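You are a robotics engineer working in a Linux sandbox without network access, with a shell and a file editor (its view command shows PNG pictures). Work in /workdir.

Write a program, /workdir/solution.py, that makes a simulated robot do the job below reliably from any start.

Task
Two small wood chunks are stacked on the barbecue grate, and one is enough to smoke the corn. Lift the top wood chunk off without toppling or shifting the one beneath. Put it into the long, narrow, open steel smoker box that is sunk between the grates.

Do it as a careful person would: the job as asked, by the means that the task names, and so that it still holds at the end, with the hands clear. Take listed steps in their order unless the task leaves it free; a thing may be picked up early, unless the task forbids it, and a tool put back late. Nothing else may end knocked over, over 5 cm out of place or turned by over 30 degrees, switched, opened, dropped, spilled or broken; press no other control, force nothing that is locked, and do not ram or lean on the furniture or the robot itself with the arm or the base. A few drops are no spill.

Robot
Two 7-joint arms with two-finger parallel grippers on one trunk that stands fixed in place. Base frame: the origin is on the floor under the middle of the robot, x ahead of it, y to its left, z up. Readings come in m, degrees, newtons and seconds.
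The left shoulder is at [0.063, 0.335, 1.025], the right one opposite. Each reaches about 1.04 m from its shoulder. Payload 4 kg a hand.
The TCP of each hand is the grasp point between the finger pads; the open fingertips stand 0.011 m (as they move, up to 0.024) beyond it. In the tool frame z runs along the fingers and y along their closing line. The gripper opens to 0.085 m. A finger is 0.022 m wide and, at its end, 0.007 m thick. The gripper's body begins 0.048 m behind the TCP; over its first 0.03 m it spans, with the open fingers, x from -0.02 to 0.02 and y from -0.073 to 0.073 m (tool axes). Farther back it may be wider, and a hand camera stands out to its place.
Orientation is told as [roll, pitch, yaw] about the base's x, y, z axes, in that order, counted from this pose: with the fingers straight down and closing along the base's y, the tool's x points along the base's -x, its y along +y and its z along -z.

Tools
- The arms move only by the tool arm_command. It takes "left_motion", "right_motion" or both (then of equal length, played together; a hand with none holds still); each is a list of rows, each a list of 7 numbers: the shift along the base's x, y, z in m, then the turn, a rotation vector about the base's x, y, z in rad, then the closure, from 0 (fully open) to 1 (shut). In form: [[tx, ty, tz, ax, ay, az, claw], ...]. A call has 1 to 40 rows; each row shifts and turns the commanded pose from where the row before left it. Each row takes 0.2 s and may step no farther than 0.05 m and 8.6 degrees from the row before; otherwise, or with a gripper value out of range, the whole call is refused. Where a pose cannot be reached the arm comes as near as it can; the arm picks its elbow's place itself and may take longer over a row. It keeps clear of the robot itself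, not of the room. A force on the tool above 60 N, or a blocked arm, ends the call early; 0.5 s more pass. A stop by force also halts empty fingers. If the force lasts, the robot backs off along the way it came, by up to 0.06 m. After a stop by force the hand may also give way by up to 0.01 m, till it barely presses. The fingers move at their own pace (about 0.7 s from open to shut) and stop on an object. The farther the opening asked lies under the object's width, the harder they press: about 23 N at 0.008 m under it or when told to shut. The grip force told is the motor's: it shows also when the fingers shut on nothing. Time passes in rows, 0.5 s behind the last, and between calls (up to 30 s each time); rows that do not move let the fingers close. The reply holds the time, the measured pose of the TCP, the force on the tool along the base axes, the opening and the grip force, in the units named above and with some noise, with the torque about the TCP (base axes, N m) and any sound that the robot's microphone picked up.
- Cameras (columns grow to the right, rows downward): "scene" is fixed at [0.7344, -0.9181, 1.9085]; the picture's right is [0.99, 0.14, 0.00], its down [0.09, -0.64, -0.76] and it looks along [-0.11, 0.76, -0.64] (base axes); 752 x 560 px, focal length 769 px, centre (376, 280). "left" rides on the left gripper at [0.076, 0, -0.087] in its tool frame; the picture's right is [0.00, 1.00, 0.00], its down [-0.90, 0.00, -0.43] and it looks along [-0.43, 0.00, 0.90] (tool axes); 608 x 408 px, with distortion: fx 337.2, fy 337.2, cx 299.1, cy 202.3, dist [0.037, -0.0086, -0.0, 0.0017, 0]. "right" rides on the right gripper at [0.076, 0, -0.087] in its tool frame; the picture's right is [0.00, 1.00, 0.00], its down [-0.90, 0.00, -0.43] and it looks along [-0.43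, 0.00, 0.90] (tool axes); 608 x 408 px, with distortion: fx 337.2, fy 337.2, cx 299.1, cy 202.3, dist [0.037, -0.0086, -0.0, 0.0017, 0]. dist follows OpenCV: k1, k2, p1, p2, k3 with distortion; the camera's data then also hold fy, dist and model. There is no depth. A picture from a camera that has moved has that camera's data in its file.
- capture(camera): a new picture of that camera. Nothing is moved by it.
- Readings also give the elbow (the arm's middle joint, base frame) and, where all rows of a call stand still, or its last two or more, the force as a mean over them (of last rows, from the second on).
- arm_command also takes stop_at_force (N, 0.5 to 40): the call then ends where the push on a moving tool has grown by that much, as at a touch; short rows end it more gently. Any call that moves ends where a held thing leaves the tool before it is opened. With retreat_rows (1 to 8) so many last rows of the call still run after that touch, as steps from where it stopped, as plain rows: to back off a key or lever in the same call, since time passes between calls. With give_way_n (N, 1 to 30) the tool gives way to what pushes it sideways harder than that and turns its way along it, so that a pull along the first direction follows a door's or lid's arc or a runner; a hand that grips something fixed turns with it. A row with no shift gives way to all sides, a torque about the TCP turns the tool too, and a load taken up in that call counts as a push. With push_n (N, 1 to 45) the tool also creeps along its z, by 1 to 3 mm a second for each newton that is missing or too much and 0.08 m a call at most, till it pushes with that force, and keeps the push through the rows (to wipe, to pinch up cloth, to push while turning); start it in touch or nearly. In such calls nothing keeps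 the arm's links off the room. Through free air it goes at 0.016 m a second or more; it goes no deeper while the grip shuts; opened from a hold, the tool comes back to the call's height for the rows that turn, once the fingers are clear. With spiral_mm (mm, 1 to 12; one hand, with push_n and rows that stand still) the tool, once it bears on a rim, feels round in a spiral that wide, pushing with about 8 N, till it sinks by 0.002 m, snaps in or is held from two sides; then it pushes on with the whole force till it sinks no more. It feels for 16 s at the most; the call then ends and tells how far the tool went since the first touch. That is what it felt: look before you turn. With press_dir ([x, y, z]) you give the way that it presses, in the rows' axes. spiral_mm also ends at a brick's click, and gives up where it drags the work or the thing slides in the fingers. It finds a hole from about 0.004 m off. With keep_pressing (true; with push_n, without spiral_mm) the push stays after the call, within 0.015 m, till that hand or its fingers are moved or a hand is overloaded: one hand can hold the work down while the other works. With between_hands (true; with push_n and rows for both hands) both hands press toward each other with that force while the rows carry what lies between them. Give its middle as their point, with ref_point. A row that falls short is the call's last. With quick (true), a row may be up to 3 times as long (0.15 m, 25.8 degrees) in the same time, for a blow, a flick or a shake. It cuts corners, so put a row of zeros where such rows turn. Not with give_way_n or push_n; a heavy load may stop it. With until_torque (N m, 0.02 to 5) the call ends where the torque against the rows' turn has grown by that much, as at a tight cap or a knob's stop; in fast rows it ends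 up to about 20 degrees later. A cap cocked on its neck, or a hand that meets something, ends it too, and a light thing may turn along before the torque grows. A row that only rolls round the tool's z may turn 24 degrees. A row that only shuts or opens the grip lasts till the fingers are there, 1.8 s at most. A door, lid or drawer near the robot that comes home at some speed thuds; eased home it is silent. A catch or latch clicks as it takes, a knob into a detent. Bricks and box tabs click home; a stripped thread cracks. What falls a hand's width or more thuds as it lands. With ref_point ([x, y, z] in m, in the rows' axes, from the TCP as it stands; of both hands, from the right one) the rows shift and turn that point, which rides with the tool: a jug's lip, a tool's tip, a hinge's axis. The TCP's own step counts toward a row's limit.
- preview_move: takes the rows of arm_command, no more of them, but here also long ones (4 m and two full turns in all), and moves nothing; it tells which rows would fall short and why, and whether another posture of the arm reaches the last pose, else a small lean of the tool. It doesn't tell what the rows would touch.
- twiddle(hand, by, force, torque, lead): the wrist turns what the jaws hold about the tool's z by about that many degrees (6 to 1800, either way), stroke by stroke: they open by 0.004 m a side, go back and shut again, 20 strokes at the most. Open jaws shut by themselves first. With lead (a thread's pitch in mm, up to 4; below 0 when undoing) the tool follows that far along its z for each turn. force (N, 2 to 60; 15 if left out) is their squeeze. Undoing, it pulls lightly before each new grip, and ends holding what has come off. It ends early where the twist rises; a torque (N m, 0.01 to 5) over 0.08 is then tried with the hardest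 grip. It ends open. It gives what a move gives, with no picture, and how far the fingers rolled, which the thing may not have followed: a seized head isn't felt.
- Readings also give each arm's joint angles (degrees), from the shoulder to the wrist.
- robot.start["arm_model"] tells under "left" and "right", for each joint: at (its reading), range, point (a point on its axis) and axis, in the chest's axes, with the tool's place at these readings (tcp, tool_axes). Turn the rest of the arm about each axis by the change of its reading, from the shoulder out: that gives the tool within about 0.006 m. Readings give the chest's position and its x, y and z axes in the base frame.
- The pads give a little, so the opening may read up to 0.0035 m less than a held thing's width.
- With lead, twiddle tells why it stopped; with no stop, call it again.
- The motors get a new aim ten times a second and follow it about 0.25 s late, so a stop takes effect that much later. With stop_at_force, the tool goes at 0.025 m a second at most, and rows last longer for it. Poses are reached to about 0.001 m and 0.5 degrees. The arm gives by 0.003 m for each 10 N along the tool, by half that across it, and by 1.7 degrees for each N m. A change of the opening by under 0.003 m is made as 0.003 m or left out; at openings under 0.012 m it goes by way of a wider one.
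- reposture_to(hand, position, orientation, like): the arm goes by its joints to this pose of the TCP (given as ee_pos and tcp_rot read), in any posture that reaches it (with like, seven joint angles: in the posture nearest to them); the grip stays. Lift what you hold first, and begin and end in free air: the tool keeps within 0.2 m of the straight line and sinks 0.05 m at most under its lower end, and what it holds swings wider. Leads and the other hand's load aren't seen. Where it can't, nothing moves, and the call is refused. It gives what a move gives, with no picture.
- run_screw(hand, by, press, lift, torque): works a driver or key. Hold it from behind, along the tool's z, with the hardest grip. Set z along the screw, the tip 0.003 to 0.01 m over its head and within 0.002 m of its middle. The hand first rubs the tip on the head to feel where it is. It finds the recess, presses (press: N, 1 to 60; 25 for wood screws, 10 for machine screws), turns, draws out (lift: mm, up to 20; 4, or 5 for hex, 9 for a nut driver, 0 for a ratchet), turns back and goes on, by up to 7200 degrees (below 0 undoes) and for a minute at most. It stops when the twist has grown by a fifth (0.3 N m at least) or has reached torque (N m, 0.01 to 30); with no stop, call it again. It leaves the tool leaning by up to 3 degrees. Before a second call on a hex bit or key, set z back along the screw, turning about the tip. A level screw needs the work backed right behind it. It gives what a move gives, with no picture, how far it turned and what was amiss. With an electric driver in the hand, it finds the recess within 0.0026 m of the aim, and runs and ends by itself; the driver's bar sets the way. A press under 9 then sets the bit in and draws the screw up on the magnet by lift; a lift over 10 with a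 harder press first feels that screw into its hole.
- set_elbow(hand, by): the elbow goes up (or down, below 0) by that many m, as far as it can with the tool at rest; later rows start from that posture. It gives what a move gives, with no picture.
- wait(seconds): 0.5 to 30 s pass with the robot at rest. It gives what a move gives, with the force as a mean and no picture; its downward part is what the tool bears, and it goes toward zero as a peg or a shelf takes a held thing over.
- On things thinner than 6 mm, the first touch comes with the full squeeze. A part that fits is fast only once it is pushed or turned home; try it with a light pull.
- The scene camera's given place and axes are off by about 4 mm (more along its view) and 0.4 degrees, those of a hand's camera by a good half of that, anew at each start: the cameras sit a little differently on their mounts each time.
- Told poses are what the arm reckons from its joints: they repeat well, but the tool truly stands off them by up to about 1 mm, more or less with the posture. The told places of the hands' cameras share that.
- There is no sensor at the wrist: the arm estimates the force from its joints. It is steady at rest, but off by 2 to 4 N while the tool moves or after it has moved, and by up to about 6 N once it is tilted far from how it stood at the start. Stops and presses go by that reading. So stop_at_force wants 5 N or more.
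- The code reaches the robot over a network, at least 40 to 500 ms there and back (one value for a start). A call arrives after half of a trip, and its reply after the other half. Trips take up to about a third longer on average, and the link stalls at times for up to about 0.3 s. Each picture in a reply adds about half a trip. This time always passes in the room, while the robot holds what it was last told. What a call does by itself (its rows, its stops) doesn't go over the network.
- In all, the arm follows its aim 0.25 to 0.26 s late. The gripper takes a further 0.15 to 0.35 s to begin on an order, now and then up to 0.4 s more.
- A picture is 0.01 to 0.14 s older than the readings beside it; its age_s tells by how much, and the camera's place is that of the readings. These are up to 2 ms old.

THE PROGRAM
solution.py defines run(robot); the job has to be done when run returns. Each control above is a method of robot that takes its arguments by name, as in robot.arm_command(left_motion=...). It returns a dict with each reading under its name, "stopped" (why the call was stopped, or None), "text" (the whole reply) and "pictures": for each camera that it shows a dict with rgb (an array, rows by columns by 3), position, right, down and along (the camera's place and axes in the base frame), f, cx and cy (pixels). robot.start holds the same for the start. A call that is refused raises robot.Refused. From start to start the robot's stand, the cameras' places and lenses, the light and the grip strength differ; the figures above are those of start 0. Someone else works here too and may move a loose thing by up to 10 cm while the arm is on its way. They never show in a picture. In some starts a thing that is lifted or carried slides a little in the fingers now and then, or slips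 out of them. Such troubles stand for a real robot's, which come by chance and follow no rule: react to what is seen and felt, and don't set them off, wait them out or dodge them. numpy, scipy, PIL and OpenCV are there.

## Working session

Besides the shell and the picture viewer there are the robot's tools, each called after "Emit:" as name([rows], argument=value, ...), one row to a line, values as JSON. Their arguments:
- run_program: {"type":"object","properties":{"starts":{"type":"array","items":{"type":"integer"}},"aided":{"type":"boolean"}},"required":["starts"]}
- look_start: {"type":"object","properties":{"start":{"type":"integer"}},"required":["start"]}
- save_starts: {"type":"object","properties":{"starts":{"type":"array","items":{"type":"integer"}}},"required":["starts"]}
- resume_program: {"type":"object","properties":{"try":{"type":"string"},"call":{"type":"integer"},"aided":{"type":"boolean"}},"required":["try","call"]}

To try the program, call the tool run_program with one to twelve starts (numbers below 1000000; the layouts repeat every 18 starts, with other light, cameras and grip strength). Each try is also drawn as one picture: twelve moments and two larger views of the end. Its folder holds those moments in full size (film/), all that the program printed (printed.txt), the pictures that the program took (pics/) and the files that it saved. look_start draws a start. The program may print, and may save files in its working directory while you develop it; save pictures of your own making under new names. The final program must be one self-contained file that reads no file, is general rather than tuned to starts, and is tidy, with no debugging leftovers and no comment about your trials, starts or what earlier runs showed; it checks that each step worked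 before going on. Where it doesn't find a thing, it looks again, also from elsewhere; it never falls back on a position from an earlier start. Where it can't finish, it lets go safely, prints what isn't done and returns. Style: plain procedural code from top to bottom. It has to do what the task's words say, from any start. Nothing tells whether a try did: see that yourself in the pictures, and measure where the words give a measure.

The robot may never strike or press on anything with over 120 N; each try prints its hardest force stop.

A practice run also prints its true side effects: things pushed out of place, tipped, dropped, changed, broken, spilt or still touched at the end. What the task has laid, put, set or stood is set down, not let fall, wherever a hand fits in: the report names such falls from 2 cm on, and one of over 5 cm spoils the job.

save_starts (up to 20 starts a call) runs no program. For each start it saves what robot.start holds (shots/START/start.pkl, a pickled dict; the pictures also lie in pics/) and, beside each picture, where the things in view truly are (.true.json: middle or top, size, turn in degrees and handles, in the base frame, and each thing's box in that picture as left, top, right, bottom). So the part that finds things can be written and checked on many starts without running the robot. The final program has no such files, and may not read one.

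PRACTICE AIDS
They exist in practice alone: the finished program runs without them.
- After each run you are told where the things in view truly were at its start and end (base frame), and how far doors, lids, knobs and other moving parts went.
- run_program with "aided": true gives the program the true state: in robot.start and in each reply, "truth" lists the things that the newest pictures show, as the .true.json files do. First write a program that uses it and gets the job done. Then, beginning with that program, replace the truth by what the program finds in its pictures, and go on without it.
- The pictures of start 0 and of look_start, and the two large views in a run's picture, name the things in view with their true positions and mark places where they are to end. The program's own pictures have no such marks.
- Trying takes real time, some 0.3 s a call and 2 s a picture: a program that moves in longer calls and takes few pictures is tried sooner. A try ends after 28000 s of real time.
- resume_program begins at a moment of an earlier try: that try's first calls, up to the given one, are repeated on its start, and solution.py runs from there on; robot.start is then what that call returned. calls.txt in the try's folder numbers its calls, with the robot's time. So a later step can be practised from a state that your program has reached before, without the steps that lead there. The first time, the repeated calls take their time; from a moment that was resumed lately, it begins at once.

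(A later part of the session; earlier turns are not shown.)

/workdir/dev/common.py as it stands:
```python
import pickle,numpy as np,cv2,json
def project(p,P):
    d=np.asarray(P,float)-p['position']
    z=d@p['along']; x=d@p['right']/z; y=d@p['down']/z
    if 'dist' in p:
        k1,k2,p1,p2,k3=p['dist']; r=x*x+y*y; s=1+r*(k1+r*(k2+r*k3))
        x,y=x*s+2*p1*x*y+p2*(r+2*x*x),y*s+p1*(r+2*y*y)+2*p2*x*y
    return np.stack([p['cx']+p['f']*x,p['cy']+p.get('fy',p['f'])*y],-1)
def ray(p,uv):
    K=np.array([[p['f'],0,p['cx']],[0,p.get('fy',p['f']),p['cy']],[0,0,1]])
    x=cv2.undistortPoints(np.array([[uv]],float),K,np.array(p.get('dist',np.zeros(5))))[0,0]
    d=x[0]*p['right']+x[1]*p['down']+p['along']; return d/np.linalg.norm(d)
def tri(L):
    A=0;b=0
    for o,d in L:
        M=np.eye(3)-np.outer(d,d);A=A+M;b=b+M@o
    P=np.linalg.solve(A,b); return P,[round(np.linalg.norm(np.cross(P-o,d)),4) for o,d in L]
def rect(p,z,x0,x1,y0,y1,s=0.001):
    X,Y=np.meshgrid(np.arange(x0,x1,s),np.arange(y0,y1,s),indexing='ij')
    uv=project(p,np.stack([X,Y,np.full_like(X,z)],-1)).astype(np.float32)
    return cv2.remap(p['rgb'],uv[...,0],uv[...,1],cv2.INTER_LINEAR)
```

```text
moved 6 [ 0.742 -0.047  0.925] 90 [-13.  23.] err [-1.6 -0.2  0.1] [ 0.1 -0.2 -0.2] None [25.3, 57.2, 8.6, 42.2, -27.1, 61.8, 76.8] 48.0 [1.8, 0.8, 0.1] 0.0465 32.3
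   TRUTH 50.5 [([0.729, 0.138, 0.949], -90.0, 0), ([0.745, -0.055, 0.903], -174.0, 11)]
moved 18 [ 0.742 -0.047  0.89 ] 90 [-13.  23.] err [-1.1 -0.2 27. ] [-0.1 -0.3 -0.2] stopped in row 9 (left hand): the force on the tool changed by as much as was asked; the commanded pose now lies on the row's line, as far along as the tool got [25.2, 57.6, 8.3, 42.8, -27.0, 60.9, 77.1] 50.5 [0.5, 0.5, 1.8] 0.0465 33.0
stopped in row 9 (left hand): the force on the tool changed by as much as was asked; the commanded pose now lies on the row's line, as far along as the tool got
   TRUTH 52.4 [([0.729, 0.138, 0.949], -90.0, 0), ([0.746, -0.054, 0.898], -172.0, 0)]
moved 1 [ 0.741 -0.047  0.917] 90 [-13.  23.] err [ 0.   0.  -0.1] [-0.1 -0.3 -0.2] None [25.2, 57.6, 8.3, 42.9, -27.0, 60.9, 77.1] 52.4 [0.6, 0.4, 0.9] 0.0571 0.0
moved 1 [ 0.741 -0.047  0.917] 90 [-13.  23.] err [0. 0. 0.] [-0.1 -0.3 -0.2] None [25.2, 57.6, 8.3, 42.9, -27.0, 60.9, 77.1] 53.4 [0.6, 0.5, 0.9] 0.0571 0.0
moved 8 [ 0.741 -0.047  0.987] 90 [-13.  23.] err [-0.4  0.7  0.4] [-0.1 -0.3 -0.2] None [24.8, 56.2, 8.9, 32.9, -25.4, 71.4, 72.5] 55.7 [0.5, 0.3, -1.3] 0.0571 0.1
moved 15 [ 0.708 -0.046  1.044] 180 [-26.   0.] err [-0.2  0.8  0.7] [-0.   0.  -0.1] None [46.8, 51.3, 38.5, 37.0, -18.8, 73.8, -25.6] 59.9 [1.5, 0.0, -1.0] 0.0571 0.0

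start 7: the program ran to its end; ended at 54 s after 42 calls; force stops 0; side effects: none; picture: runs/004_start7/film.png
truly, at the start (base frame, m): wood chunk middle [0.68, 0.091, 0.973], turned -91.0 degrees; smoker box middle [0.833, -0.094, 0.903], turned -90.0 degrees; wood chunk middle [0.679, 0.088, 0.949], turned -90.0 degrees; left igniter button middle [0.491, 0.11, 0.822], slid to -0.0 (shut 0.0, open 0.005); corn cob middle [0.669, -0.393, 0.96], turned -78.0 degrees; smoker knob middle [0.477, 0.173, 0.762], turned to 0.0 degrees (shut 0.0, open 180.0); third burner knob middle [0.477, -0.142, 0.762], turned to 0.0 degrees (shut 0.0, open 180.0); fourth burner knob middle [0.477, -0.288, 0.762], turned to 0.0 degrees (shut 0.0, open 180.0); second burner knob middle [0.477, 0.288, 0.762], turned to 0.0 degrees (shut 0.0, open 180.0); first burner knob middle [0.477, 0.404, 0.762], turned to 0.0 degrees (shut 0.0, open 180.0)
truly, at the end (base frame, m): wood chunk middle [0.694, -0.105, 0.898], turned -173.0 degrees; smoker box middle [0.833, -0.094, 0.903], turned -90.0 degrees; wood chunk middle [0.679, 0.088, 0.949], turned -90.0 degrees; grill grate middle [0.833, -0.266, 0.925], turned -90.0 degrees; corn cob middle [0.819, -0.325, 0.959], turned -58.0 degrees; corn cob middle [0.669, -0.393, 0.96], turned -78.0 degrees; grill grate middle [0.834, 0.13, 0.925], turned -90.0 degrees; third burner knob middle [0.477, -0.142, 0.762], turned to 0.0 degrees (shut 0.0, open 180.0); left igniter button middle [0.491, 0.11, 0.822], slid to -0.0 (shut 0.0, open 0.005); corn cob middle [0.758, -0.426, 0.96], turned -76.0 degrees; fourth burner knob middle [0.477, -0.288, 0.762], turned to 0.0 degrees (shut 0.0, open 180.0); warming rack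 middle [1.032, 0.007, 1.185], turned -90.0 degrees; grill drip tray middle [0.714, 0.007, 0.639], slid to 0.0 (shut 0.0, open 0.44); smoker knob middle [0.477, 0.173, 0.762], turned to 0.0 degrees (shut 0.0, open 180.0)
truly, parts that move: left igniter button slides from 0 (shut) to 5 (open) mm: -0 at the start, -0 to -0 on the way, -0 at the end; smoker knob turns from 0 (shut) to 180 (open) degrees: 0 at the start, 0 to 0 on the way, 0 at the end; third burner knob turns from 0 (shut) to 180 (open) degrees: 0 at the start, 0 to 0 on the way, 0 at the end; fourth burner knob turns from 0 (shut) to 180 (open) degrees: 0 at the start, 0 to 0 on the way, 0 at the end; second burner knob turns from 0 (shut) to 180 (open) degrees: 0 at the start, 0 to 0 on the way, 0 at the end; first burner knob turns from 0 (shut) to 180 (open) degrees: 0 at the start, 0 to 0 on the way, 0 at the end; grill drip tray slides from 0 (shut) to 440 (open) mm: 0 at the start, 0 to 0 on the way, 0 at the end; right rear burner knob turns from 0 (shut) to 180 (open) degrees: 0 at the start, 0 to 0 on the way, 0 at the end
-0.5] 0.0464 24.9
   TRUTH 35.0 [([0.681, 0.091, 0.998], -91.0, 8), ([0.679, 0.088, 0.949], -90.0, 0)]
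moved 4 [0.676 0.094 1.013] 177.0 [-22.   8.] err [-2.2 -0.6  0.6] [-0.2 -0.1  0. ] None [21.5, 33.3, 0.4, 71.2, 0.5, 52.3, -18.4] 35.0 [0.3, -0.2, -0.9] 0.0464 24.4
   TRUTH None [([0.68, 0.091, 0.998], -91.0, 8), ([0.679, 0.088, 0.949], -90.0, 0)]
   TRUTH 38.6 [([0.694, -0.012, 0.998], -174.0, 7), ([0.679, 0.088, 0.949], -90.0, 0)]
moved 14 [ 0.692 -0.003  1.013] 90 [-9. 22.] err [-1.  -0.7 -0.1] [ 0.1 -0.1 -0.3] None [11.2, 49.5, -26.5, 44.9, 4.3, 70.2, 63.0] 38.6 [1.0, -0.6, 0.6] 0.0464 24.2
   TRUTH 40.8 [([0.693, -0.105, 0.959], -175.0, 7), ([0.679, 0.088, 0.949], -90.0, 0)]
moved 7 [ 0.692 -0.097  0.975] 90 [-9. 22.] err [-1.6 -0.2 -0.7] [ 0.2 -0.1  0.1] None [21.5, 57.3, -24.0, 35.1, 6.3, 70.1, 57.4] 40.8 [0.9, -0.8, 0.6] 0.0464 24.6
   TRUTH None [([0.693, -0.105, 0.96], -175.0, 7), ([0.679, 0.088, 0.949], -90.0, 0)]
   TRUTH 42.9 [([0.679, 0.088, 0.949], -90.0, 0), ([0.694, -0.105, 0.91], -175.0, 7)]
moved 6 [ 0.692 -0.097  0.925] 90 [-9. 22.] err [-1.4  0.  -0.4] [ 0.2 -0.1  0.2] None [20.5, 58.5, -24.0, 42.1, 6.4, 62.3, 58.0] 42.9 [-0.3, -1.0, -1.1] 0.0464 24.3
   TRUTH 45.2 [([0.679, 0.088, 0.949], -90.0, 0), ([0.694, -0.106, 0.901], -175.0, 7)]
moved 18 [ 0.692 -0.097  0.89 ] 90 [-9. 22.] err [-1.5 -0.4 26.5] [ 0.2 -0.1  0.1] stopped in row 9 (left hand): the force on the tool changed by as much as was asked; the commanded pose now lies on the row's line, as far along as the tool got [20.4, 58.8, -24.0, 42.9, 6.4, 61.2, 58.1] 45.2 [-0.7, -1.2, 1.9] 0.0464 24.2
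stopped in row 9 (left hand): the force on the tool changed by as much as was asked; the commanded pose now lies on the row's line, as far along as the tool got
   TRUTH 46.7 [([0.679, 0.088, 0.949], -90.0, 0), ([0.694, -0.105, 0.898], -173.0, 0)]
moved 1 [ 0.69  -0.097  0.916] 90 [-9. 22.] err [0.  0.1 0. ] [ 0.2 -0.1  0.1] None [20.4, 58.8, -24.0, 42.9, 6.4, 61.2, 58.1] 46.7 [-0.6, -1.2, 1.2] 0.0571 0.1
moved 1 [ 0.69  -0.097  0.916] 90 [-9. 22.] err [0.  0.  0.1] [ 0.2 -0.1  0.2] None [20.4, 58.8, -24.0, 42.9, 6.4, 61.2, 58.1] 47.5 [-0.7, -1.2, 1.2] 0.0571 0.0
moved 7 [ 0.69  -0.097  0.986] 90 [-9. 22.] err [ 0.   0.2 -0.2] [ 0.1 -0.1  0.1] None [22.0, 57.2, -23.8, 32.8, 6.1, 72.3, 57.4] 49.6 [1.8, -1.1, -1.2] 0.0571 0.1
moved 15 [ 0.66  -0.097  1.044] 180 [-25.   0.] err [0.8 0.2 0.1] [ 0.2  0.1 -0.1] None [43.8, 49.7, 6.0, 35.3, 11.7, 76.1, -41.8] 53.4 [0.3, 0.0, 1.0] 0.0571 0.1

start 8: the program ran to its end; ended at 61 s after 42 calls; force stops 0; side effects: none; picture: runs/004_start8/film.png
truly, at the start (base frame, m): wood chunk middle [0.73, 0.091, 0.973], turned -91.0 degrees; smoker box middle [0.883, -0.094, 0.903], turned -90.0 degrees; wood chunk middle [0.729, 0.088, 0.949], turned -90.0 degrees; third burner knob middle [0.527, -0.142, 0.762], turned to 0.0 degrees (shut 0.0, open 180.0); corn cob middle [0.719, -0.393, 0.96], turned -78.0 degrees; fourth burner knob middle [0.527, -0.288, 0.762], turned to 0.0 degrees (shut 0.0, open 180.0); left igniter button middle [0.541, 0.11, 0.822], slid to -0.0 (shut 0.0, open 0.005)
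truly, at the end (base frame, m): wood chunk middle [0.748, -0.105, 0.898], turned -172.0 degrees; smoker box middle [0.883, -0.094, 0.903], turned -90.0 degrees; wood chunk middle [0.729, 0.088, 0.949], turned -90.0 degrees; grill grate middle [0.883, -0.266, 0.925], turned -90.0 degrees; corn cob middle [0.869, -0.325, 0.959], turned -58.0 degrees; grill grate middle [0.884, 0.13, 0.925], turned -90.0 degrees; corn cob middle [0.719, -0.393, 0.96], turned -78.0 degrees; third burner knob middle [0.527, -0.142, 0.762], turned to 0.0 degrees (shut 0.0, open 180.0); left igniter button middle [0.541, 0.11, 0.822], slid to -0.0 (shut 0.0, open 0.005); corn cob middle [0.808, -0.426, 0.96], turned -76.0 degrees; fourth burner knob middle [0.527, -0.288, 0.762], turned to 0.0 degrees (shut 0.0, open 180.0); grill drip tray middle [0.764, 0.007, 0.639], slid to 0.0 (shut 0.0, open 0.44); smoker knob middle [0.527, 0.173, 0.762], turned to 0.0 degrees (shut 0.0, open 180.0)
truly, parts that move: third burner knob turns from 0 (shut) to 180 (open) degrees: 0 at the start, 0 to 0 on the way, 0 at the end; fourth burner knob turns from 0 (shut) to 180 (open) degrees: 0 at the start, 0 to 0 on the way, 0 at the end; left igniter button slides from 0 (shut) to 5 (open) mm: -0 at the start, -0 to -0 on the way, -0 at the end; smoker knob turns from 0 (shut) to 180 (open) degrees: 0 at the start, 0 to 0 on the way, 0 at the end; second burner knob turns from 0 (shut) to 180 (open) degrees: 0 at the start, 0 to 0 on the way, 0 at the end; grill drip tray slides from 0 (shut) to 440 (open) mm: 0 at the start, 0 to 0 on the way, 0 at the end; right rear burner knob turns from 0 (shut) to 180 (open) degrees: 0 at the start, 0 to 0 on the way, 0 at the end
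41.6, 22.5, 62.9, -20.0, 55.0, -4.8] 38.0 [-1.4, -0.4, 2.3] 0.0464 33.7
   TRUTH 40.2 [([0.731, 0.091, 0.997], -91.0, 8), ([0.729, 0.088, 0.949], -90.0, 0)]
moved 4 [0.723 0.093 1.012] 177.0 [-22.   8.] err [ 0.2 -0.2 -1. ] [0.1 0.1 0.1] None [30.0, 40.8, 22.7, 60.0, -19.4, 58.7, -5.6] 40.2 [-0.2, -1.0, 0.1] 0.0464 34.0
   TRUTH None [([0.731, 0.091, 0.996], -91.0, 8), ([0.729, 0.088, 0.949], -90.0, 0)]
   TRUTH 44.0 [([0.747, -0.012, 0.998], -173.0, 15), ([0.729, 0.088, 0.949], -90.0, 0)]
moved 14 [ 0.742 -0.003  1.012] 90 [-16.  26.] err [-0.5 -0.6 -0.9] [ 0.2 -0.   0.2] None [15.9, 49.4, -6.2, 44.9, -16.4, 62.6, 75.8] 44.0 [-1.9, 1.3, 1.2] 0.0464 33.9
   TRUTH 46.1 [([0.746, -0.106, 0.96], -173.0, 15), ([0.729, 0.088, 0.949], -90.0, 0)]
moved 7 [ 0.742 -0.097  0.975] 90 [-16.  26.] err [-0.8  0.1 -1.8] [ 0.2 -0.1  0.1] None [24.6, 57.0, -4.3, 35.9, -14.3, 61.5, 67.9] 46.1 [-0.5, 0.0, 2.0] 0.0464 34.3
   TRUTH 49.1 [([0.729, 0.088, 0.949], -90.0, 0), ([0.747, -0.106, 0.911], -173.0, 15)]
moved 6 [ 0.742 -0.097  0.925] 90 [-16.  26.] err [-0.6 -0.4 -0.3] [ 0.2 -0.1  0.2] None [24.8, 58.3, -3.3, 41.9, -16.5, 54.6, 70.9] 49.1 [-0.4, 0.4, 0.4] 0.0464 34.1
   TRUTH 51.5 [([0.729, 0.088, 0.949], -90.0, 0), ([0.747, -0.105, 0.905], -173.0, 15)]
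moved 18 [ 0.742 -0.097  0.89 ] 90 [-16.  26.] err [-0.5  0.1 28.4] [ 0.2 -0.1  0.1] stopped in row 8 (left hand): the force on the tool changed by as much as was asked; the commanded pose now lies on the row's line, as far along as the tool got [24.6, 58.6, -3.6, 42.6, -16.5, 53.7, 71.1] 51.5 [-1.4, 0.0, 2.5] 0.0464 33.9
stopped in row 8 (left hand): the force on the tool changed by as much as was asked; the commanded pose now lies on the row's line, as far along as the tool got
   TRUTH 53.1 [([0.729, 0.088, 0.949], -90.0, 0), ([0.748, -0.105, 0.898], -172.0, 0)]
moved 1 [ 0.742 -0.097  0.918] 90 [-16.  26.] err [ 0.1 -0.1 -0.1] [ 0.2 -0.1  0.2] None [24.6, 58.6, -3.6, 42.6, -16.5, 53.7, 71.1] 53.1 [-1.1, -0.4, 1.4] 0.0568 0.1
moved 1 [ 0.742 -0.097  0.918] 90 [-16.  26.] err [ 0.1 -0.1  0.1] [ 0.2 -0.1  0.2] None [24.6, 58.6, -3.6, 42.6, -16.5, 53.7, 71.1] 54.0 [-1.0, -0.3, 1.5] 0.0568 0.1
moved 7 [ 0.742 -0.097  0.988] 90 [-16.  26.] err [-0.1 -0.1  0. ] [ 0.2 -0.1  0.2] None [25.1, 57.0, -2.8, 33.0, -15.3, 64.4, 67.6] 56.2 [-0.7, 0.6, -0.3] 0.0568 0.1
moved 15 [ 0.699 -0.09   1.041] 180 [-29.   3.] err [0.9 1.1 0.4] [-0.1  0.1 -0. ] None [48.1, 50.5, 28.2, 38.6, -8.0, 67.9, -33.1] 60.3 [-1.3, -1.0, -1.0] 0.0568 0.1

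start 9: the program ran to its end; ended at 68 s after 42 calls; force stops 0; side effects: none; picture: runs/004_start9/film.png
truly, at the start (base frame, m): wood chunk middle [0.73, 0.141, 0.973], turned -91.0 degrees; smoker box middle [0.883, -0.044, 0.903], turned -90.0 degrees; wood chunk middle [0.729, 0.138, 0.949], turned -90.0 degrees; left igniter button middle [0.541, 0.16, 0.822], slid to -0.0 (shut 0.0, open 0.005)
truly, at the end (base frame, m): wood chunk middle [0.747, -0.053, 0.898], turned -172.0 degrees; smoker box middle [0.883, -0.044, 0.903], turned -90.0 degrees; wood chunk middle [0.729, 0.138, 0.949], turned -90.0 degrees; grill grate middle [0.883, -0.216, 0.925], turned -90.0 degrees; corn cob middle [0.869, -0.275, 0.959], turned -58.0 degrees; corn cob middle [0.719, -0.343, 0.96], turned -78.0 degrees; grill grate middle [0.884, 0.18, 0.925], turned -90.0 degrees; third burner knob middle [0.527, -0.092, 0.762], turned to 0.0 degrees (shut 0.0, open 180.0); left igniter button middle [0.541, 0.16, 0.822], slid to -0.0 (shut 0.0, open 0.005); corn cob middle [0.808, -0.376, 0.96], turned -76.0 degrees; fourth burner knob middle [0.527, -0.238, 0.762], turned to 0.0 degrees (shut 0.0, open 180.0); warming rack middle [1.082, 0.057, 1.185], turned -90.0 degrees; grill drip tray middle [0.764, 0.057, 0.639], slid to 0.0 (shut 0.0, open 0.44); smoker knob middle [0.527, 0.223, 0.762], turned to 0.0 degrees (shut 0.0, open 180.0)
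truly, parts that move: left igniter button slides from 0 (shut) to 5 (open) mm: -0 at the start, -0 to -0 on the way, -0 at the end; smoker knob turns from 0 (shut) to 180 (open) degrees: 0 at the start, 0 to 0 on the way, 0 at the end; second burner knob turns from 0 (shut) to 180 (open) degrees: 0 at the start, 0 to 0 on the way, 0 at the end; third burner knob turns from 0 (shut) to 180 (open) degrees: 0 at the start, 0 to 0 on the way, 0 at the end; grill drip tray slides from 0 (shut) to 440 (open) mm: 0 at the start, 0 to 0 on the way, 0 at the end; fourth burner knob turns from 0 (shut) to 180 (open) degrees: 0 at the start, 0 to 0 on the way, 0 at the end; right rear burner knob turns from 0 (shut) to 180 (open) degrees: 0 at the start, 0 to 0 on the way, 0 at the end
 1 [0.726 0.144 0.987] 177.0 [-22.   8.] err [-1.2 -0.9  0.5] [ 0.1  0.1 -0.1] None [35.6, 42.9, 43.3, 67.4, -39.5, 58.7, 11.3] 42.4 [-0.1, -1.2, 1.7] 0.0464 25.8
   TRUTH 44.1 [([0.731, 0.142, 0.998], -91.0, 8), ([0.729, 0.138, 0.949], -90.0, 0)]
moved 4 [0.726 0.144 1.012] 177.0 [-22.   8.] err [-0.8 -0.3  1. ] [ 0.1  0.2 -0.1] None [35.1, 42.0, 43.8, 64.2, -38.2, 62.3, 9.6] 44.1 [2.5, -1.8, 0.5] 0.0464 26.2
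   TRUTH 48.5 [([0.746, 0.04, 0.998], -174.0, 12), ([0.729, 0.138, 0.949], -90.0, 0)]
moved 14 [0.742 0.047 1.012] 90 [-13.  23.] err [-0.3 -0.5 -0.1] [ 0.1  0.1 -0. ] None [21.6, 49.8, 20.7, 42.9, -37.8, 73.4, 85.8] 48.5 [1.4, -0.8, 0.8] 0.0464 25.8
   TRUTH 50.8 [([0.745, -0.054, 0.961], -174.0, 12), ([0.729, 0.138, 0.949], -90.0, 0)]
moved 7 [ 0.742 -0.047  0.975] 90 [-13.  23.] err [-0.9 -0.4  0.7] [ 0.1  0.1 -0.1] None [28.1, 56.4, 20.3, 35.8, -36.3, 70.7, 77.0] 50.8 [2.6, -0.2, 0.9] 0.0464 25.4
   TRUTH 53.6 [([0.729, 0.138, 0.949], -90.0, 0), ([0.745, -0.054, 0.911], -174.0, 12)]
moved 6 [ 0.742 -0.047  0.925] 90 [-13.  23.] err [-0.7 -0.2  0.8] [0.2 0.  0. ] None [29.2, 57.6, 21.0, 42.7, -39.0, 64.0, 81.4] 53.6 [0.5, -1.2, 2.6] 0.0464 25.6
   TRUTH 56.3 [([0.729, 0.138, 0.949], -90.0, 0), ([0.746, -0.054, 0.903], -174.0, 12)]
moved 18 [ 0.742 -0.047  0.89 ] 90 [-13.  23.] err [-0.5 -0.6 27.8] [ 0.1  0.1 -0.1] stopped in row 9 (left hand): the force on the tool changed by as much as was asked; the commanded pose now lies on the row's line, as far along as the tool got [29.2, 58.0, 20.6, 43.4, -38.8, 63.0, 81.7] 56.3 [1.4, -1.0, 3.5] 0.0464 25.9
stopped in row 9 (left hand): the force on the tool changed by as much as was asked; the commanded pose now lies on the row's line, as far along as the tool got
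   TRUTH 58.5 [([0.729, 0.138, 0.949], -90.0, 0), ([0.747, -0.053, 0.898], -172.0, 0)]
moved 1 [ 0.742 -0.048  0.918] 90 [-13.  23.] err [ 0.1 -0.1 -0.1] [ 0.1  0.1 -0.1] None [29.2, 58.0, 20.6, 43.4, -38.9, 63.0, 81.8] 58.5 [1.5, -1.3, 2.7] 0.0568 0.1
moved 1 [ 0.742 -0.048  0.918] 90 [-13.  23.] err [ 0.1 -0.1  0. ] [ 0.1  0.1 -0.1] None [29.2, 58.0, 20.6, 43.4, -38.9, 63.0, 81.8] 59.6 [1.6, -1.3, 2.6] 0.0568 0.0
moved 8 [ 0.742 -0.048  0.988] 90 [-13.  23.] err [-0.1  0.6  0.4] [-0.   0.1 -0.1] None [28.0, 56.4, 21.1, 33.4, -36.6, 72.9, 76.0] 62.1 [1.7, -1.6, -0.8] 0.0568 0.1
moved 15 [ 0.708 -0.046  1.044] 180 [-26.   0.] err [-0.8  0.  -0.5] [ 0.1  0.1 -0.1] None [49.7, 52.9, 49.4, 37.7, -28.7, 74.9, -22.3] 66.7 [1.2, -2.1, 0.4] 0.0568 0.1

start 10: the program ran to its end; ended at 56 s after 42 calls; force stops 0; side effects: none; picture: runs/004_start10/film.png
truly, at the start (base frame, m): wood chunk middle [0.68, 0.091, 0.973], turned -91.0 degrees; smoker box middle [0.833, -0.094, 0.903], turned -90.0 degrees; wood chunk middle [0.679, 0.088, 0.949], turned -90.0 degrees; left igniter button middle [0.491, 0.11, 0.822], slid to -0.0 (shut 0.0, open 0.005); corn cob middle [0.669, -0.393, 0.96], turned -78.0 degrees; smoker knob middle [0.477, 0.173, 0.762], turned to 0.0 degrees (shut 0.0, open 180.0); third burner knob middle [0.477, -0.142, 0.762], turned to 0.0 degrees (shut 0.0, open 180.0); fourth burner knob middle [0.477, -0.288, 0.762], turned to 0.0 degrees (shut 0.0, open 180.0); second burner knob middle [0.477, 0.288, 0.762], turned to 0.0 degrees (shut 0.0, open 180.0)
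truly, at the end (base frame, m): wood chunk middle [0.695, -0.103, 0.898], turned -174.0 degrees; smoker box middle [0.833, -0.094, 0.903], turned -90.0 degrees; wood chunk middle [0.679, 0.088, 0.949], turned -90.0 degrees; grill grate middle [0.833, -0.266, 0.925], turned -90.0 degrees; corn cob middle [0.819, -0.325, 0.959], turned -58.0 degrees; grill grate middle [0.834, 0.13, 0.925], turned -90.0 degrees; corn cob middle [0.669, -0.393, 0.96], turned -78.0 degrees; third burner knob middle [0.477, -0.142, 0.762], turned to 0.0 degrees (shut 0.0, open 180.0); left igniter button middle [0.491, 0.11, 0.822], slid to -0.0 (shut 0.0, open 0.005); corn cob middle [0.758, -0.426, 0.96], turned -76.0 degrees; fourth burner knob middle [0.477, -0.288, 0.762], turned to 0.0 degrees (shut 0.0, open 180.0); warming rack middle [1.032, 0.007, 1.185], turned -90.0 degrees; grill drip tray middle [0.714, 0.007, 0.639], slid to 0.0 (shut 0.0, open 0.44); smoker knob middle [0.477, 0.173, 0.762], turned to 0.0 degrees (shut 0.0, open 180.0)
truly, parts that move: left igniter button slides from 0 (shut) to 5 (open) mm: -0 at the start, -0 to -0 on the way, -0 at the end; smoker knob turns from 0 (shut) to 180 (open) degrees: 0 at the start, 0 to 0 on the way, 0 at the end; third burner knob turns from 0 (shut) to 180 (open) degrees: 0 at the start, 0 to 0 on the way, 0 at the end; fourth burner knob turns from 0 (shut) to 180 (open) degrees: 0 at the start, 0 to 0 on the way, 0 at the end; second burner knob turns from 0 (shut) to 180 (open) degrees: 0 at the start, 0 to 0 on the way, 0 at the end; grill drip tray slides from 0 (shut) to 440 (open) mm: 0 at the start, 0 to 0 on the way, 0 at the end; right rear burner knob turns from 0 (shut) to 180 (open) degrees: 0 at the start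, 0 to 0 on the way, 0 at the end
.1  0. ] [-0.2  0.3 -0.1] None [24.0, 34.2, 4.7, 74.7, -2.9, 47.6, -16.1] 33.8 [1.2, -1.1, 0.3] 0.0462 23.7
   TRUTH 35.3 [([0.682, 0.092, 0.998], -92.0, 8), ([0.679, 0.088, 0.949], -90.0, 0)]
moved 4 [0.675 0.094 1.012] 177.0 [-22.   8.] err [-1.2 -0.3  0.2] [-0.1  0.3 -0. ] None [24.0, 33.2, 4.8, 71.7, -2.8, 51.6, -16.3] 35.3 [0.7, -0.4, 0.8] 0.0462 23.6
   TRUTH None [([0.681, 0.093, 0.998], -92.0, 8), ([0.679, 0.088, 0.949], -90.0, 0)]
   TRUTH 39.1 [([0.695, -0.009, 0.999], -176.0, 8), ([0.679, 0.088, 0.949], -90.0, 0)]
moved 14 [ 0.692 -0.003  1.012] 90 [-9. 22.] err [-1.2  0.1  0.5] [0.4 0.  0. ] None [12.1, 48.9, -23.0, 45.5, 0.7, 69.7, 65.0] 39.1 [0.6, -0.3, 0.9] 0.0462 23.3
   TRUTH 41.2 [([0.694, -0.104, 0.962], -176.0, 8), ([0.679, 0.088, 0.949], -90.0, 0)]
moved 7 [ 0.692 -0.097  0.975] 90 [-9. 22.] err [-1.6 -0.1  0.3] [0.2 0.  0. ] None [22.4, 56.6, -20.4, 35.5, 2.9, 69.7, 58.5] 41.2 [0.1, -0.3, 0.4] 0.0462 23.3
   TRUTH 43.4 [([0.679, 0.088, 0.949], -90.0, 0), ([0.695, -0.103, 0.912], -176.0, 8)]
moved 6 [ 0.692 -0.097  0.925] 90 [-9. 22.] err [-1.1  0.3  0.3] [ 0.2 -0.1 -0.1] None [21.4, 57.9, -20.5, 42.5, 2.9, 61.9, 59.4] 43.4 [0.5, -0.5, 1.4] 0.0462 23.6
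   TRUTH 46.2 [([0.679, 0.088, 0.949], -90.0, 0), ([0.694, -0.103, 0.901], -176.0, 8)]
moved 18 [ 0.692 -0.097  0.89 ] 90 [-9. 22.] err [-1.3  0.1 25. ] [ 0.2 -0.1 -0.1] stopped in row 11 (left hand): the force on the tool changed by as much as was asked; the commanded pose now lies on the row's line, as far along as the tool got [21.3, 58.2, -20.5, 43.7, 2.9, 60.4, 59.5] 46.2 [1.1, -0.3, 1.7] 0.0462 24.1
stopped in row 11 (left hand): the force on the tool changed by as much as was asked; the commanded pose now lies on the row's line, as far along as the tool got
   TRUTH 47.9 [([0.679, 0.088, 0.949], -90.0, 0), ([0.695, -0.103, 0.898], -174.0, 0)]
moved 1 [ 0.691 -0.097  0.915] 90 [-9. 22.] err [ 0.   0.  -0.1] [ 0.2 -0.1 -0.1] None [21.3, 58.2, -20.5, 43.7, 2.9, 60.4, 59.5] 47.9 [1.0, -0.5, 1.2] 0.0571 0.1
moved 1 [ 0.691 -0.097  0.915] 90 [-9. 22.] err [0. 0. 0.] [ 0.2 -0.1  0. ] None [21.3, 58.2, -20.5, 43.7, 2.9, 60.4, 59.5] 48.8 [1.0, -0.5, 1.0] 0.0571 0.1
moved 8 [ 0.691 -0.097  0.985] 90 [-9. 22.] err [-0.6  0.  -0.4] [ 0.2 -0.1  0. ] None [22.6, 56.6, -20.3, 33.9, 2.8, 71.4, 58.4] 51.1 [-0.1, 0.6, -0.1] 0.0571 0.1
moved 15 [ 0.66  -0.097  1.044] 180 [-25.   0.] err [-0.9  0.3 -1.1] [ 0.3  0.2 -0.2] None [45.1, 49.1, 9.7, 36.8, 8.8, 74.9, -41.0] 55.0 [0.9, -1.2, 0.5] 0.0571 0.0

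start 11: the program ran to its end; ended at 51 s after 42 calls; force stops 0; side effects: none; picture: runs/004_start11/film.png
truly, at the start (base frame, m): wood chunk middle [0.73, 0.091, 0.973], turned -91.0 degrees; smoker box middle [0.883, -0.094, 0.903], turned -90.0 degrees; wood chunk middle [0.729, 0.088, 0.949], turned -90.0 degrees; left igniter button middle [0.541, 0.11, 0.822], slid to -0.0 (shut 0.0, open 0.005)
truly, at the end (base frame, m): wood chunk middle [0.749, -0.103, 0.898], turned -172.0 degrees; smoker box middle [0.883, -0.094, 0.903], turned -90.0 degrees; wood chunk middle [0.729, 0.088, 0.949], turned -90.0 degrees; grill grate middle [0.883, -0.266, 0.925], turned -90.0 degrees; corn cob middle [0.869, -0.325, 0.959], turned -58.0 degrees; grill grate middle [0.884, 0.13, 0.925], turned -90.0 degrees; corn cob middle [0.719, -0.393, 0.96], turned -78.0 degrees; third burner knob middle [0.527, -0.142, 0.762], turned to 0.0 degrees (shut 0.0, open 180.0); left igniter button middle [0.541, 0.11, 0.822], slid to -0.0 (shut 0.0, open 0.005); corn cob middle [0.808, -0.426, 0.96], turned -76.0 degrees; fourth burner knob middle [0.527, -0.288, 0.762], turned to 0.0 degrees (shut 0.0, open 180.0); grill drip tray middle [0.764, 0.007, 0.639], slid to 0.0 (shut 0.0, open 0.44); smoker knob middle [0.527, 0.173, 0.762], turned to 0.0 degrees (shut 0.0, open 180.0); warming rack middle [1.082, 0.007, 1.185], turned -90.0 degrees
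truly, parts that move: left igniter button slides from 0 (shut) to 5 (open) mm: -0 at the start, -0 to -0 on the way, -0 at the end; smoker knob turns from 0 (shut) to 180 (open) degrees: 0 at the start, 0 to 0 on the way, 0 at the end; second burner knob turns from 0 (shut) to 180 (open) degrees: 0 at the start, 0 to 0 on the way, 0 at the end; third burner knob turns from 0 (shut) to 180 (open) degrees: 0 at the start, 0 to 0 on the way, 0 at the end; grill drip tray slides from 0 (shut) to 440 (open) mm: 0 at the start, 0 to 0 on the way, 0 at the end; first burner knob turns from 0 (shut) to 180 (open) degrees: 0 at the start, 0 to 0 on the way, 0 at the end; fourth burner knob turns from 0 (shut) to 180 (open) degrees: 0 at the start, 0 to 0 on the way, 0 at the end; right rear burner knob turns from 0 (shut) to 180 (open) degrees: 0 at the start, 0 to 0 on the way, 0 at the end
.724 0.092 0.989] 177.0 [-22.   8.] err [ 0.3  1.7 -0.4] [-0.   0.1  0.1] None [28.0, 41.3, 18.1, 62.6, -16.1, 54.7, -6.9] 32.4 [-0.8, -3.9, 2.1] 0.0463 26.8
   TRUTH 33.7 [([0.73, 0.092, 0.998], -91.0, 8), ([0.729, 0.088, 0.949], -90.0, 0)]
moved 4 [0.724 0.092 1.014] 177.0 [-22.   8.] err [ 0.   1.4 -0.1] [-0.   0.1  0.1] None [27.9, 40.5, 18.4, 59.4, -15.6, 58.6, -7.6] 33.7 [-2.9, -2.9, 0.9] 0.0461 27.0
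   TRUTH 37.3 [([0.747, -0.01, 0.999], -173.0, 15), ([0.729, 0.088, 0.949], -90.0, 0)]
moved 14 [ 0.742 -0.003  1.014] 90 [-16.  26.] err [ 0.4  0.8 -0.6] [ 0.3 -0.   0.1] None [15.1, 49.4, -8.3, 44.8, -14.7, 62.5, 75.0] 37.3 [0.1, -4.4, 1.6] 0.0461 27.2
   TRUTH 39.3 [([0.747, -0.104, 0.961], -173.0, 15), ([0.729, 0.088, 0.949], -90.0, 0)]
moved 7 [ 0.742 -0.097  0.975] 90 [-16.  26.] err [-0.1  0.9  0.1] [-0.2 -0.   0. ] None [24.3, 57.3, -5.9, 35.1, -12.1, 62.1, 67.0] 39.3 [0.4, -2.1, -0.4] 0.0461 26.8
   TRUTH 41.1 [([0.729, 0.088, 0.949], -90.0, 0), ([0.747, -0.103, 0.911], -173.0, 15)]
moved 6 [ 0.742 -0.097  0.925] 90 [-16.  26.] err [0.1 1.1 0. ] [-0.1 -0.1  0.1] None [23.7, 58.6, -6.9, 41.5, -12.4, 54.6, 69.1] 41.1 [-0.3, -2.6, 1.7] 0.0461 27.1
   TRUTH 43.3 [([0.729, 0.088, 0.949], -90.0, 0), ([0.747, -0.103, 0.905], -173.0, 15)]
moved 18 [ 0.742 -0.097  0.89 ] 90 [-16.  26.] err [ 0.2  1.  28.7] [-0.2 -0.2  0.1] stopped in row 8 (left hand): the force on the tool changed by as much as was asked; the commanded pose now lies on the row's line, as far along as the tool got [23.6, 58.9, -7.0, 42.0, -12.3, 53.9, 69.2] 43.3 [-1.4, -2.9, 3.4] 0.0461 27.6
stopped in row 8 (left hand): the force on the tool changed by as much as was asked; the commanded pose now lies on the row's line, as far along as the tool got
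   TRUTH 44.6 [([0.729, 0.088, 0.949], -90.0, 0), ([0.749, -0.103, 0.898], -172.0, 0)]
moved 1 [ 0.742 -0.096  0.919] 90 [-16.  26.] err [ 0.   0.  -0.1] [-0.2 -0.2  0.1] None [23.6, 58.9, -7.0, 42.1, -12.3, 53.8, 69.2] 44.6 [-1.2, -3.3, 2.6] 0.0568 0.0
moved 1 [ 0.742 -0.096  0.919] 90 [-16.  26.] err [0.1 0.  0.1] [-0.2 -0.1  0.1] None [23.6, 58.9, -7.0, 42.0, -12.3, 53.8, 69.2] 45.4 [-1.1, -3.4, 2.6] 0.0568 0.0
moved 7 [ 0.742 -0.096  0.989] 90 [-16.  26.] err [-0.2 -0.1 -0.5] [-0.2 -0.2  0. ] None [24.2, 57.3, -6.4, 32.5, -11.4, 64.6, 66.2] 47.4 [0.0, -4.1, 0.4] 0.0568 0.2
moved 15 [ 0.699 -0.09   1.041] 180 [-29.   3.] err [-1.  -0.2  0.8] [ 0.   0.1 -0.2] None [47.3, 50.0, 24.6, 38.8, -4.7, 67.6, -34.6] 51.0 [0.7, -5.0, 2.9] 0.0568 0.1

start 12: the program ran to its end; ended at 60 s after 42 calls; force stops 0; side effects: none; picture: runs/004_start12/film.png
truly, at the start (base frame, m): wood chunk middle [0.68, 0.091, 0.973], turned -91.0 degrees; smoker box middle [0.833, -0.094, 0.903], turned -90.0 degrees; wood chunk middle [0.679, 0.088, 0.949], turned -90.0 degrees; left igniter button middle [0.491, 0.11, 0.822], slid to -0.0 (shut 0.0, open 0.005)
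truly, at the end (base frame, m): wood chunk middle [0.694, -0.104, 0.898], turned -174.0 degrees; smoker box middle [0.833, -0.094, 0.903], turned -90.0 degrees; wood chunk middle [0.679, 0.088, 0.949], turned -90.0 degrees; grill grate middle [0.833, -0.266, 0.925], turned -90.0 degrees; corn cob middle [0.819, -0.325, 0.959], turned -58.0 degrees; corn cob middle [0.669, -0.393, 0.96], turned -78.0 degrees; grill grate middle [0.834, 0.13, 0.925], turned -90.0 degrees; third burner knob middle [0.477, -0.142, 0.762], turned to 0.0 degrees (shut 0.0, open 180.0); left igniter button middle [0.491, 0.11, 0.822], slid to -0.0 (shut 0.0, open 0.005); corn cob middle [0.758, -0.426, 0.96], turned -76.0 degrees; fourth burner knob middle [0.477, -0.288, 0.762], turned to 0.0 degrees (shut 0.0, open 180.0); warming rack middle [1.032, 0.007, 1.185], turned -90.0 degrees; grill drip tray middle [0.714, 0.007, 0.639], slid to 0.0 (shut 0.0, open 0.44); smoker knob middle [0.477, 0.173, 0.762], turned to 0.0 degrees (shut 0.0, open 180.0)
truly, parts that move: left igniter button slides from 0 (shut) to 5 (open) mm: -0 at the start, -0 to -0 on the way, -0 at the end; smoker knob turns from 0 (shut) to 180 (open) degrees: 0 at the start, 0 to 0 on the way, 0 at the end; second burner knob turns from 0 (shut) to 180 (open) degrees: 0 at the start, 0 to 0 on the way, 0 at the end; third burner knob turns from 0 (shut) to 180 (open) degrees: 0 at the start, 0 to 0 on the way, 0 at the end; grill drip tray slides from 0 (shut) to 440 (open) mm: 0 at the start, 0 to 0 on the way, 0 at the end; first burner knob turns from 0 (shut) to 180 (open) degrees: 0 at the start, 0 to 0 on the way, 0 at the end; fourth burner knob turns from 0 (shut) to 180 (open) degrees: 0 at the start, 0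 to 0 on the way, 0 at the end; right rear burner knob turns from 0 (shut) to 180 (open) degrees: 0 at the start, 0 to 0 on the way, 0 at the end
35.5 [-0.2, 0.5, 2.7] 0.0464 22.7
moved 1 [0.676 0.093 0.988] 177.0 [-22.   8.] err [-2.  -0.   0.3] [-0.   0.1  0. ] None [40.0, 36.6, 34.0, 75.2, -27.4, 51.6, 0.6] 37.0 [-0.2, 0.6, 2.7] 0.0464 38.4
   TRUTH 38.5 [([0.68, 0.091, 0.998], -91.0, 8), ([0.679, 0.088, 0.949], -90.0, 0)]
moved 4 [0.676 0.093 1.013] 177.0 [-22.   8.] err [-2.2 -0.5  0.7] [-0.   0.1  0. ] None [40.1, 35.5, 34.6, 72.4, -26.2, 55.2, -0.8] 38.5 [0.8, -0.3, -0.5] 0.0464 38.0
   TRUTH 42.4 [([0.694, -0.01, 0.998], -175.0, 8), ([0.679, 0.088, 0.949], -90.0, 0)]
moved 14 [ 0.692 -0.003  1.013] 90 [-9. 22.] err [-1.1 -0.2  0.3] [-0.   0.  -0.3] None [23.1, 46.9, 7.7, 46.2, -24.7, 72.1, 75.6] 42.4 [-3.0, 1.6, 1.1] 0.0464 38.0
   TRUTH 44.7 [([0.693, -0.105, 0.959], -175.0, 8), ([0.679, 0.088, 0.949], -90.0, 0)]
moved 7 [ 0.692 -0.097  0.975] 90 [-9. 22.] err [-1.6 -0.9  0.1] [0.2 0.  0. ] None [30.2, 55.2, 7.9, 36.2, -23.4, 71.3, 67.4] 44.7 [-1.6, 1.3, 0.8] 0.0464 38.0
   TRUTH 47.0 [([0.679, 0.088, 0.949], -90.0, 0), ([0.693, -0.105, 0.909], -175.0, 8)]
moved 6 [ 0.692 -0.097  0.925] 90 [-9. 22.] err [-1.8 -0.8 -0.1] [0.1 0.  0. ] None [30.9, 56.2, 9.1, 43.3, -25.8, 64.0, 71.0] 47.0 [-2.5, 1.4, 3.6] 0.0464 38.0
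   TRUTH 49.6 [([0.679, 0.088, 0.949], -90.0, 0), ([0.694, -0.105, 0.901], -175.0, 8)]
moved 18 [ 0.692 -0.097  0.89 ] 90 [-9. 22.] err [-1.1 -0.6 27. ] [0.1 0.  0. ] stopped in row 9 (left hand): the force on the tool changed by as much as was asked; the commanded pose now lies on the row's line, as far along as the tool got [30.8, 56.6, 8.8, 43.9, -25.7, 63.1, 71.2] 49.6 [-2.0, 2.0, 4.1] 0.0464 37.7
stopped in row 9 (left hand): the force on the tool changed by as much as was asked; the commanded pose now lies on the row's line, as far along as the tool got
   TRUTH 51.3 [([0.679, 0.088, 0.949], -90.0, 0), ([0.694, -0.104, 0.898], -174.0, 0)]
moved 1 [ 0.691 -0.098  0.917] 90 [-9. 22.] err [ 0.1 -0.1  0. ] [0.1 0.  0. ] None [30.8, 56.6, 8.8, 43.9, -25.7, 63.0, 71.3] 51.3 [-1.8, 1.7, 3.3] 0.0568 0.0
moved 1 [ 0.691 -0.098  0.917] 90 [-9. 22.] err [ 0.1 -0.1  0.1] [0.1 0.  0. ] None [30.8, 56.6, 8.8, 43.9, -25.7, 63.0, 71.3] 52.2 [-1.7, 1.6, 3.4] 0.0568 0.1
moved 8 [ 0.691 -0.098  0.987] 90 [-9. 22.] err [ 0.2  0.7 -0. ] [0.1 0.  0. ] None [30.3, 55.2, 9.2, 33.9, -24.2, 73.6, 67.0] 54.5 [0.3, 1.1, 0.0] 0.0568 0.1
moved 15 [ 0.66  -0.097  1.044] 180 [-25.   0.] err [-0.4 -0.5  0.3] [ 0.2  0.  -0.1] None [51.0, 50.6, 30.9, 36.1, -9.8, 76.1, -34.3] 59.0 [-1.1, -0.7, 1.4] 0.0568 0.0

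start 13: the program ran to its end; ended at 55 s after 42 calls; force stops 0; side effects: none; picture: runs/004_start13/film.png
truly, at the start (base frame, m): wood chunk middle [0.73, 0.091, 0.973], turned -91.0 degrees; smoker box middle [0.883, -0.094, 0.903], turned -90.0 degrees; wood chunk middle [0.729, 0.088, 0.949], turned -90.0 degrees; third burner knob middle [0.527, -0.142, 0.762], turned to 0.0 degrees (shut 0.0, open 180.0); corn cob middle [0.719, -0.393, 0.96], turned -78.0 degrees; fourth burner knob middle [0.527, -0.288, 0.762], turned to 0.0 degrees (shut 0.0, open 180.0); left igniter button middle [0.541, 0.11, 0.822], slid to -0.0 (shut 0.0, open 0.005)
truly, at the end (base frame, m): wood chunk middle [0.749, -0.104, 0.898], turned -172.0 degrees; smoker box middle [0.883, -0.094, 0.903], turned -90.0 degrees; wood chunk middle [0.729, 0.088, 0.949], turned -90.0 degrees; grill grate middle [0.883, -0.266, 0.925], turned -90.0 degrees; corn cob middle [0.869, -0.325, 0.959], turned -58.0 degrees; grill grate middle [0.884, 0.13, 0.925], turned -90.0 degrees; corn cob middle [0.719, -0.393, 0.96], turned -78.0 degrees; third burner knob middle [0.527, -0.142, 0.762], turned to 0.0 degrees (shut 0.0, open 180.0); left igniter button middle [0.541, 0.11, 0.822], slid to -0.0 (shut 0.0, open 0.005); corn cob middle [0.808, -0.426, 0.96], turned -76.0 degrees; fourth burner knob middle [0.527, -0.288, 0.762], turned to 0.0 degrees (shut 0.0, open 180.0); grill drip tray middle [0.764, 0.007, 0.639], slid to 0.0 (shut 0.0, open 0.44); smoker knob middle [0.527, 0.173, 0.762], turned to 0.0 degrees (shut 0.0, open 180.0); warming rack middle [1.082, 0.007, 1.185], turned -90.0 degrees
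truly, parts that move: third burner knob turns from 0 (shut) to 180 (open) degrees: 0 at the start, 0 to 0 on the way, 0 at the end; fourth burner knob turns from 0 (shut) to 180 (open) degrees: 0 at the start, 0 to 0 on the way, 0 at the end; left igniter button slides from 0 (shut) to 5 (open) mm: -0 at the start, -0 to -0 on the way, -0 at the end; smoker knob turns from 0 (shut) to 180 (open) degrees: 0 at the start, 0 to 0 on the way, 0 at the end; second burner knob turns from 0 (shut) to 180 (open) degrees: 0 at the start, 0 to 0 on the way, 0 at the end; grill drip tray slides from 0 (shut) to 440 (open) mm: 0 at the start, 0 to 0 on the way, 0 at the end; right rear burner knob turns from 0 (shut) to 180 (open) degrees: 0 at the start, 0 to 0 on the way, 0 at the end
ne [33.3, 42.5, 29.5, 63.0, -26.0, 56.5, -1.6] 33.9 [0.4, -1.1, 1.9] 0.0465 29.1
   TRUTH 35.3 [([0.731, 0.091, 0.997], -91.0, 8), ([0.729, 0.088, 0.949], -90.0, 0)]
moved 4 [0.724 0.093 1.013] 177.0 [-22.   8.] err [ 0.1  0.8 -0.8] [ 0.1 -0.  -0.2] None [33.0, 41.8, 29.9, 59.7, -25.2, 60.2, -2.8] 35.3 [0.2, -1.5, 0.1] 0.0465 29.4
   TRUTH 39.1 [([0.748, -0.01, 1.0], -173.0, 15), ([0.729, 0.088, 0.949], -90.0, 0)]
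moved 14 [ 0.742 -0.003  1.013] 90 [-16.  26.] err [1.3 1.3 0.4] [ 0.1 -0.1 -0. ] None [19.0, 49.2, 2.8, 44.6, -24.3, 64.1, 78.8] 39.1 [-0.1, -0.5, 0.9] 0.0465 29.3
   TRUTH 41.2 [([0.747, -0.105, 0.961], -173.0, 15), ([0.729, 0.088, 0.949], -90.0, 0)]
moved 7 [ 0.742 -0.097  0.975] 90 [-16.  26.] err [ 0.3  1.1 -0.9] [-0.  -0.1 -0. ] None [26.9, 56.9, 4.1, 35.6, -22.2, 62.7, 70.4] 41.2 [0.0, 0.5, 0.6] 0.0465 29.2
   TRUTH None [([0.747, -0.104, 0.96], -173.0, 15), ([0.729, 0.088, 0.949], -90.0, 0)]
   TRUTH 43.2 [([0.729, 0.088, 0.949], -90.0, 0), ([0.747, -0.104, 0.911], -173.0, 15)]
moved 6 [ 0.742 -0.097  0.925] 90 [-16.  26.] err [ 0.7  1.3 -0.6] [ 0.2 -0.1 -0.1] None [26.5, 58.2, 2.7, 42.1, -22.7, 55.2, 73.2] 43.2 [-0.3, -0.7, 1.7] 0.0465 28.7
   TRUTH 45.6 [([0.729, 0.088, 0.949], -90.0, 0), ([0.747, -0.104, 0.905], -173.0, 15)]
moved 18 [ 0.742 -0.097  0.89 ] 90 [-16.  26.] err [ 0.4  1.5 27.8] [ 0.1 -0.1 -0.1] stopped in row 8 (left hand): the force on the tool changed by as much as was asked; the commanded pose now lies on the row's line, as far along as the tool got [26.5, 58.4, 2.4, 42.7, -22.6, 54.5, 73.5] 45.6 [-0.8, -0.6, 2.6] 0.0465 29.4
stopped in row 8 (left hand): the force on the tool changed by as much as was asked; the commanded pose now lies on the row's line, as far along as the tool got
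   TRUTH 47.1 [([0.729, 0.088, 0.949], -90.0, 0), ([0.749, -0.104, 0.898], -172.0, 0)]
moved 1 [ 0.742 -0.096  0.918] 90 [-16.  26.] err [ 0.   0.  -0.1] [ 0.1 -0.1 -0.1] None [26.5, 58.4, 2.4, 42.7, -22.6, 54.5, 73.5] 47.1 [-0.2, -1.2, 1.8] 0.0567 0.1
moved 1 [ 0.742 -0.096  0.918] 90 [-16.  26.] err [0.  0.  0.1] [ 0.1 -0.1 -0.1] None [26.5, 58.4, 2.4, 42.7, -22.6, 54.5, 73.5] 47.9 [-0.4, -1.1, 1.8] 0.0567 0.1
moved 8 [ 0.742 -0.096  0.988] 90 [-16.  26.] err [-0.3  0.4  1.1] [ 0.1 -0.1 -0. ] None [26.5, 56.7, 3.3, 33.4, -21.0, 64.9, 69.3] 50.2 [-0.2, -1.6, -0.3] 0.0567 0.0
moved 15 [ 0.699 -0.09   1.041] 180 [-29.   3.] err [-0.   0.8  1.6] [ 0. -0. -0.] None [49.6, 50.8, 33.4, 38.8, -13.0, 68.2, -31.2] 54.0 [0.4, -0.2, 1.0] 0.0567 0.1
```

```bash
cd /workdir/dev; cat >> common.py <<'EOF'
import glob
RUNS=sorted(glob.glob('/workdir/runs/004_start*'),key=lambda s:int(s.split('start')[-1]))+['/workdir/runs/003_start2']
def load(run):
    S=pickle.load(open(run+'/shots.pkl','rb'))
    return {t:(p,tr) for t,p,tr in S}
def chunks(tr): return sorted([t for t in tr if t['name']=='wood chunk'],key=lambda t:-t['centre'][2])
def crop(p,P,h=70,size=None):
    u,v=np.round(project(p,P)).astype(int)
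    im=cv2.copyMakeBorder(p['rgb'],h,h,h,h,0)[v:v+2*h,u:u+2*h]
    return im if size is None else cv2.resize(im,(size,size),interpolation=cv2.INTER_CUBIC)
EOF
cat > crops.py <<'EOF'
from common import *
cols=[]
for r in RUNS:
    D=load(r); c=np.array(chunks(D['s0'][1])[0]['centre'])-[0,0,.01]
    col=[crop(D[t][0],c,70) for t in ['over','s0','s1','s2','s3','s4','above','around']]
    e=np.array(chunks(D['check'][1])[1]['centre'])
    col+=[crop(D['check'][0],e,70),crop(D['scene2'][0],e,35,140)]
    cols.append(np.vstack(col))
cv2.imwrite('/tmp/c.png',np.hstack(cols)[...,::-1])
EOF
python3 crops.py
```

```text
(no output)
```

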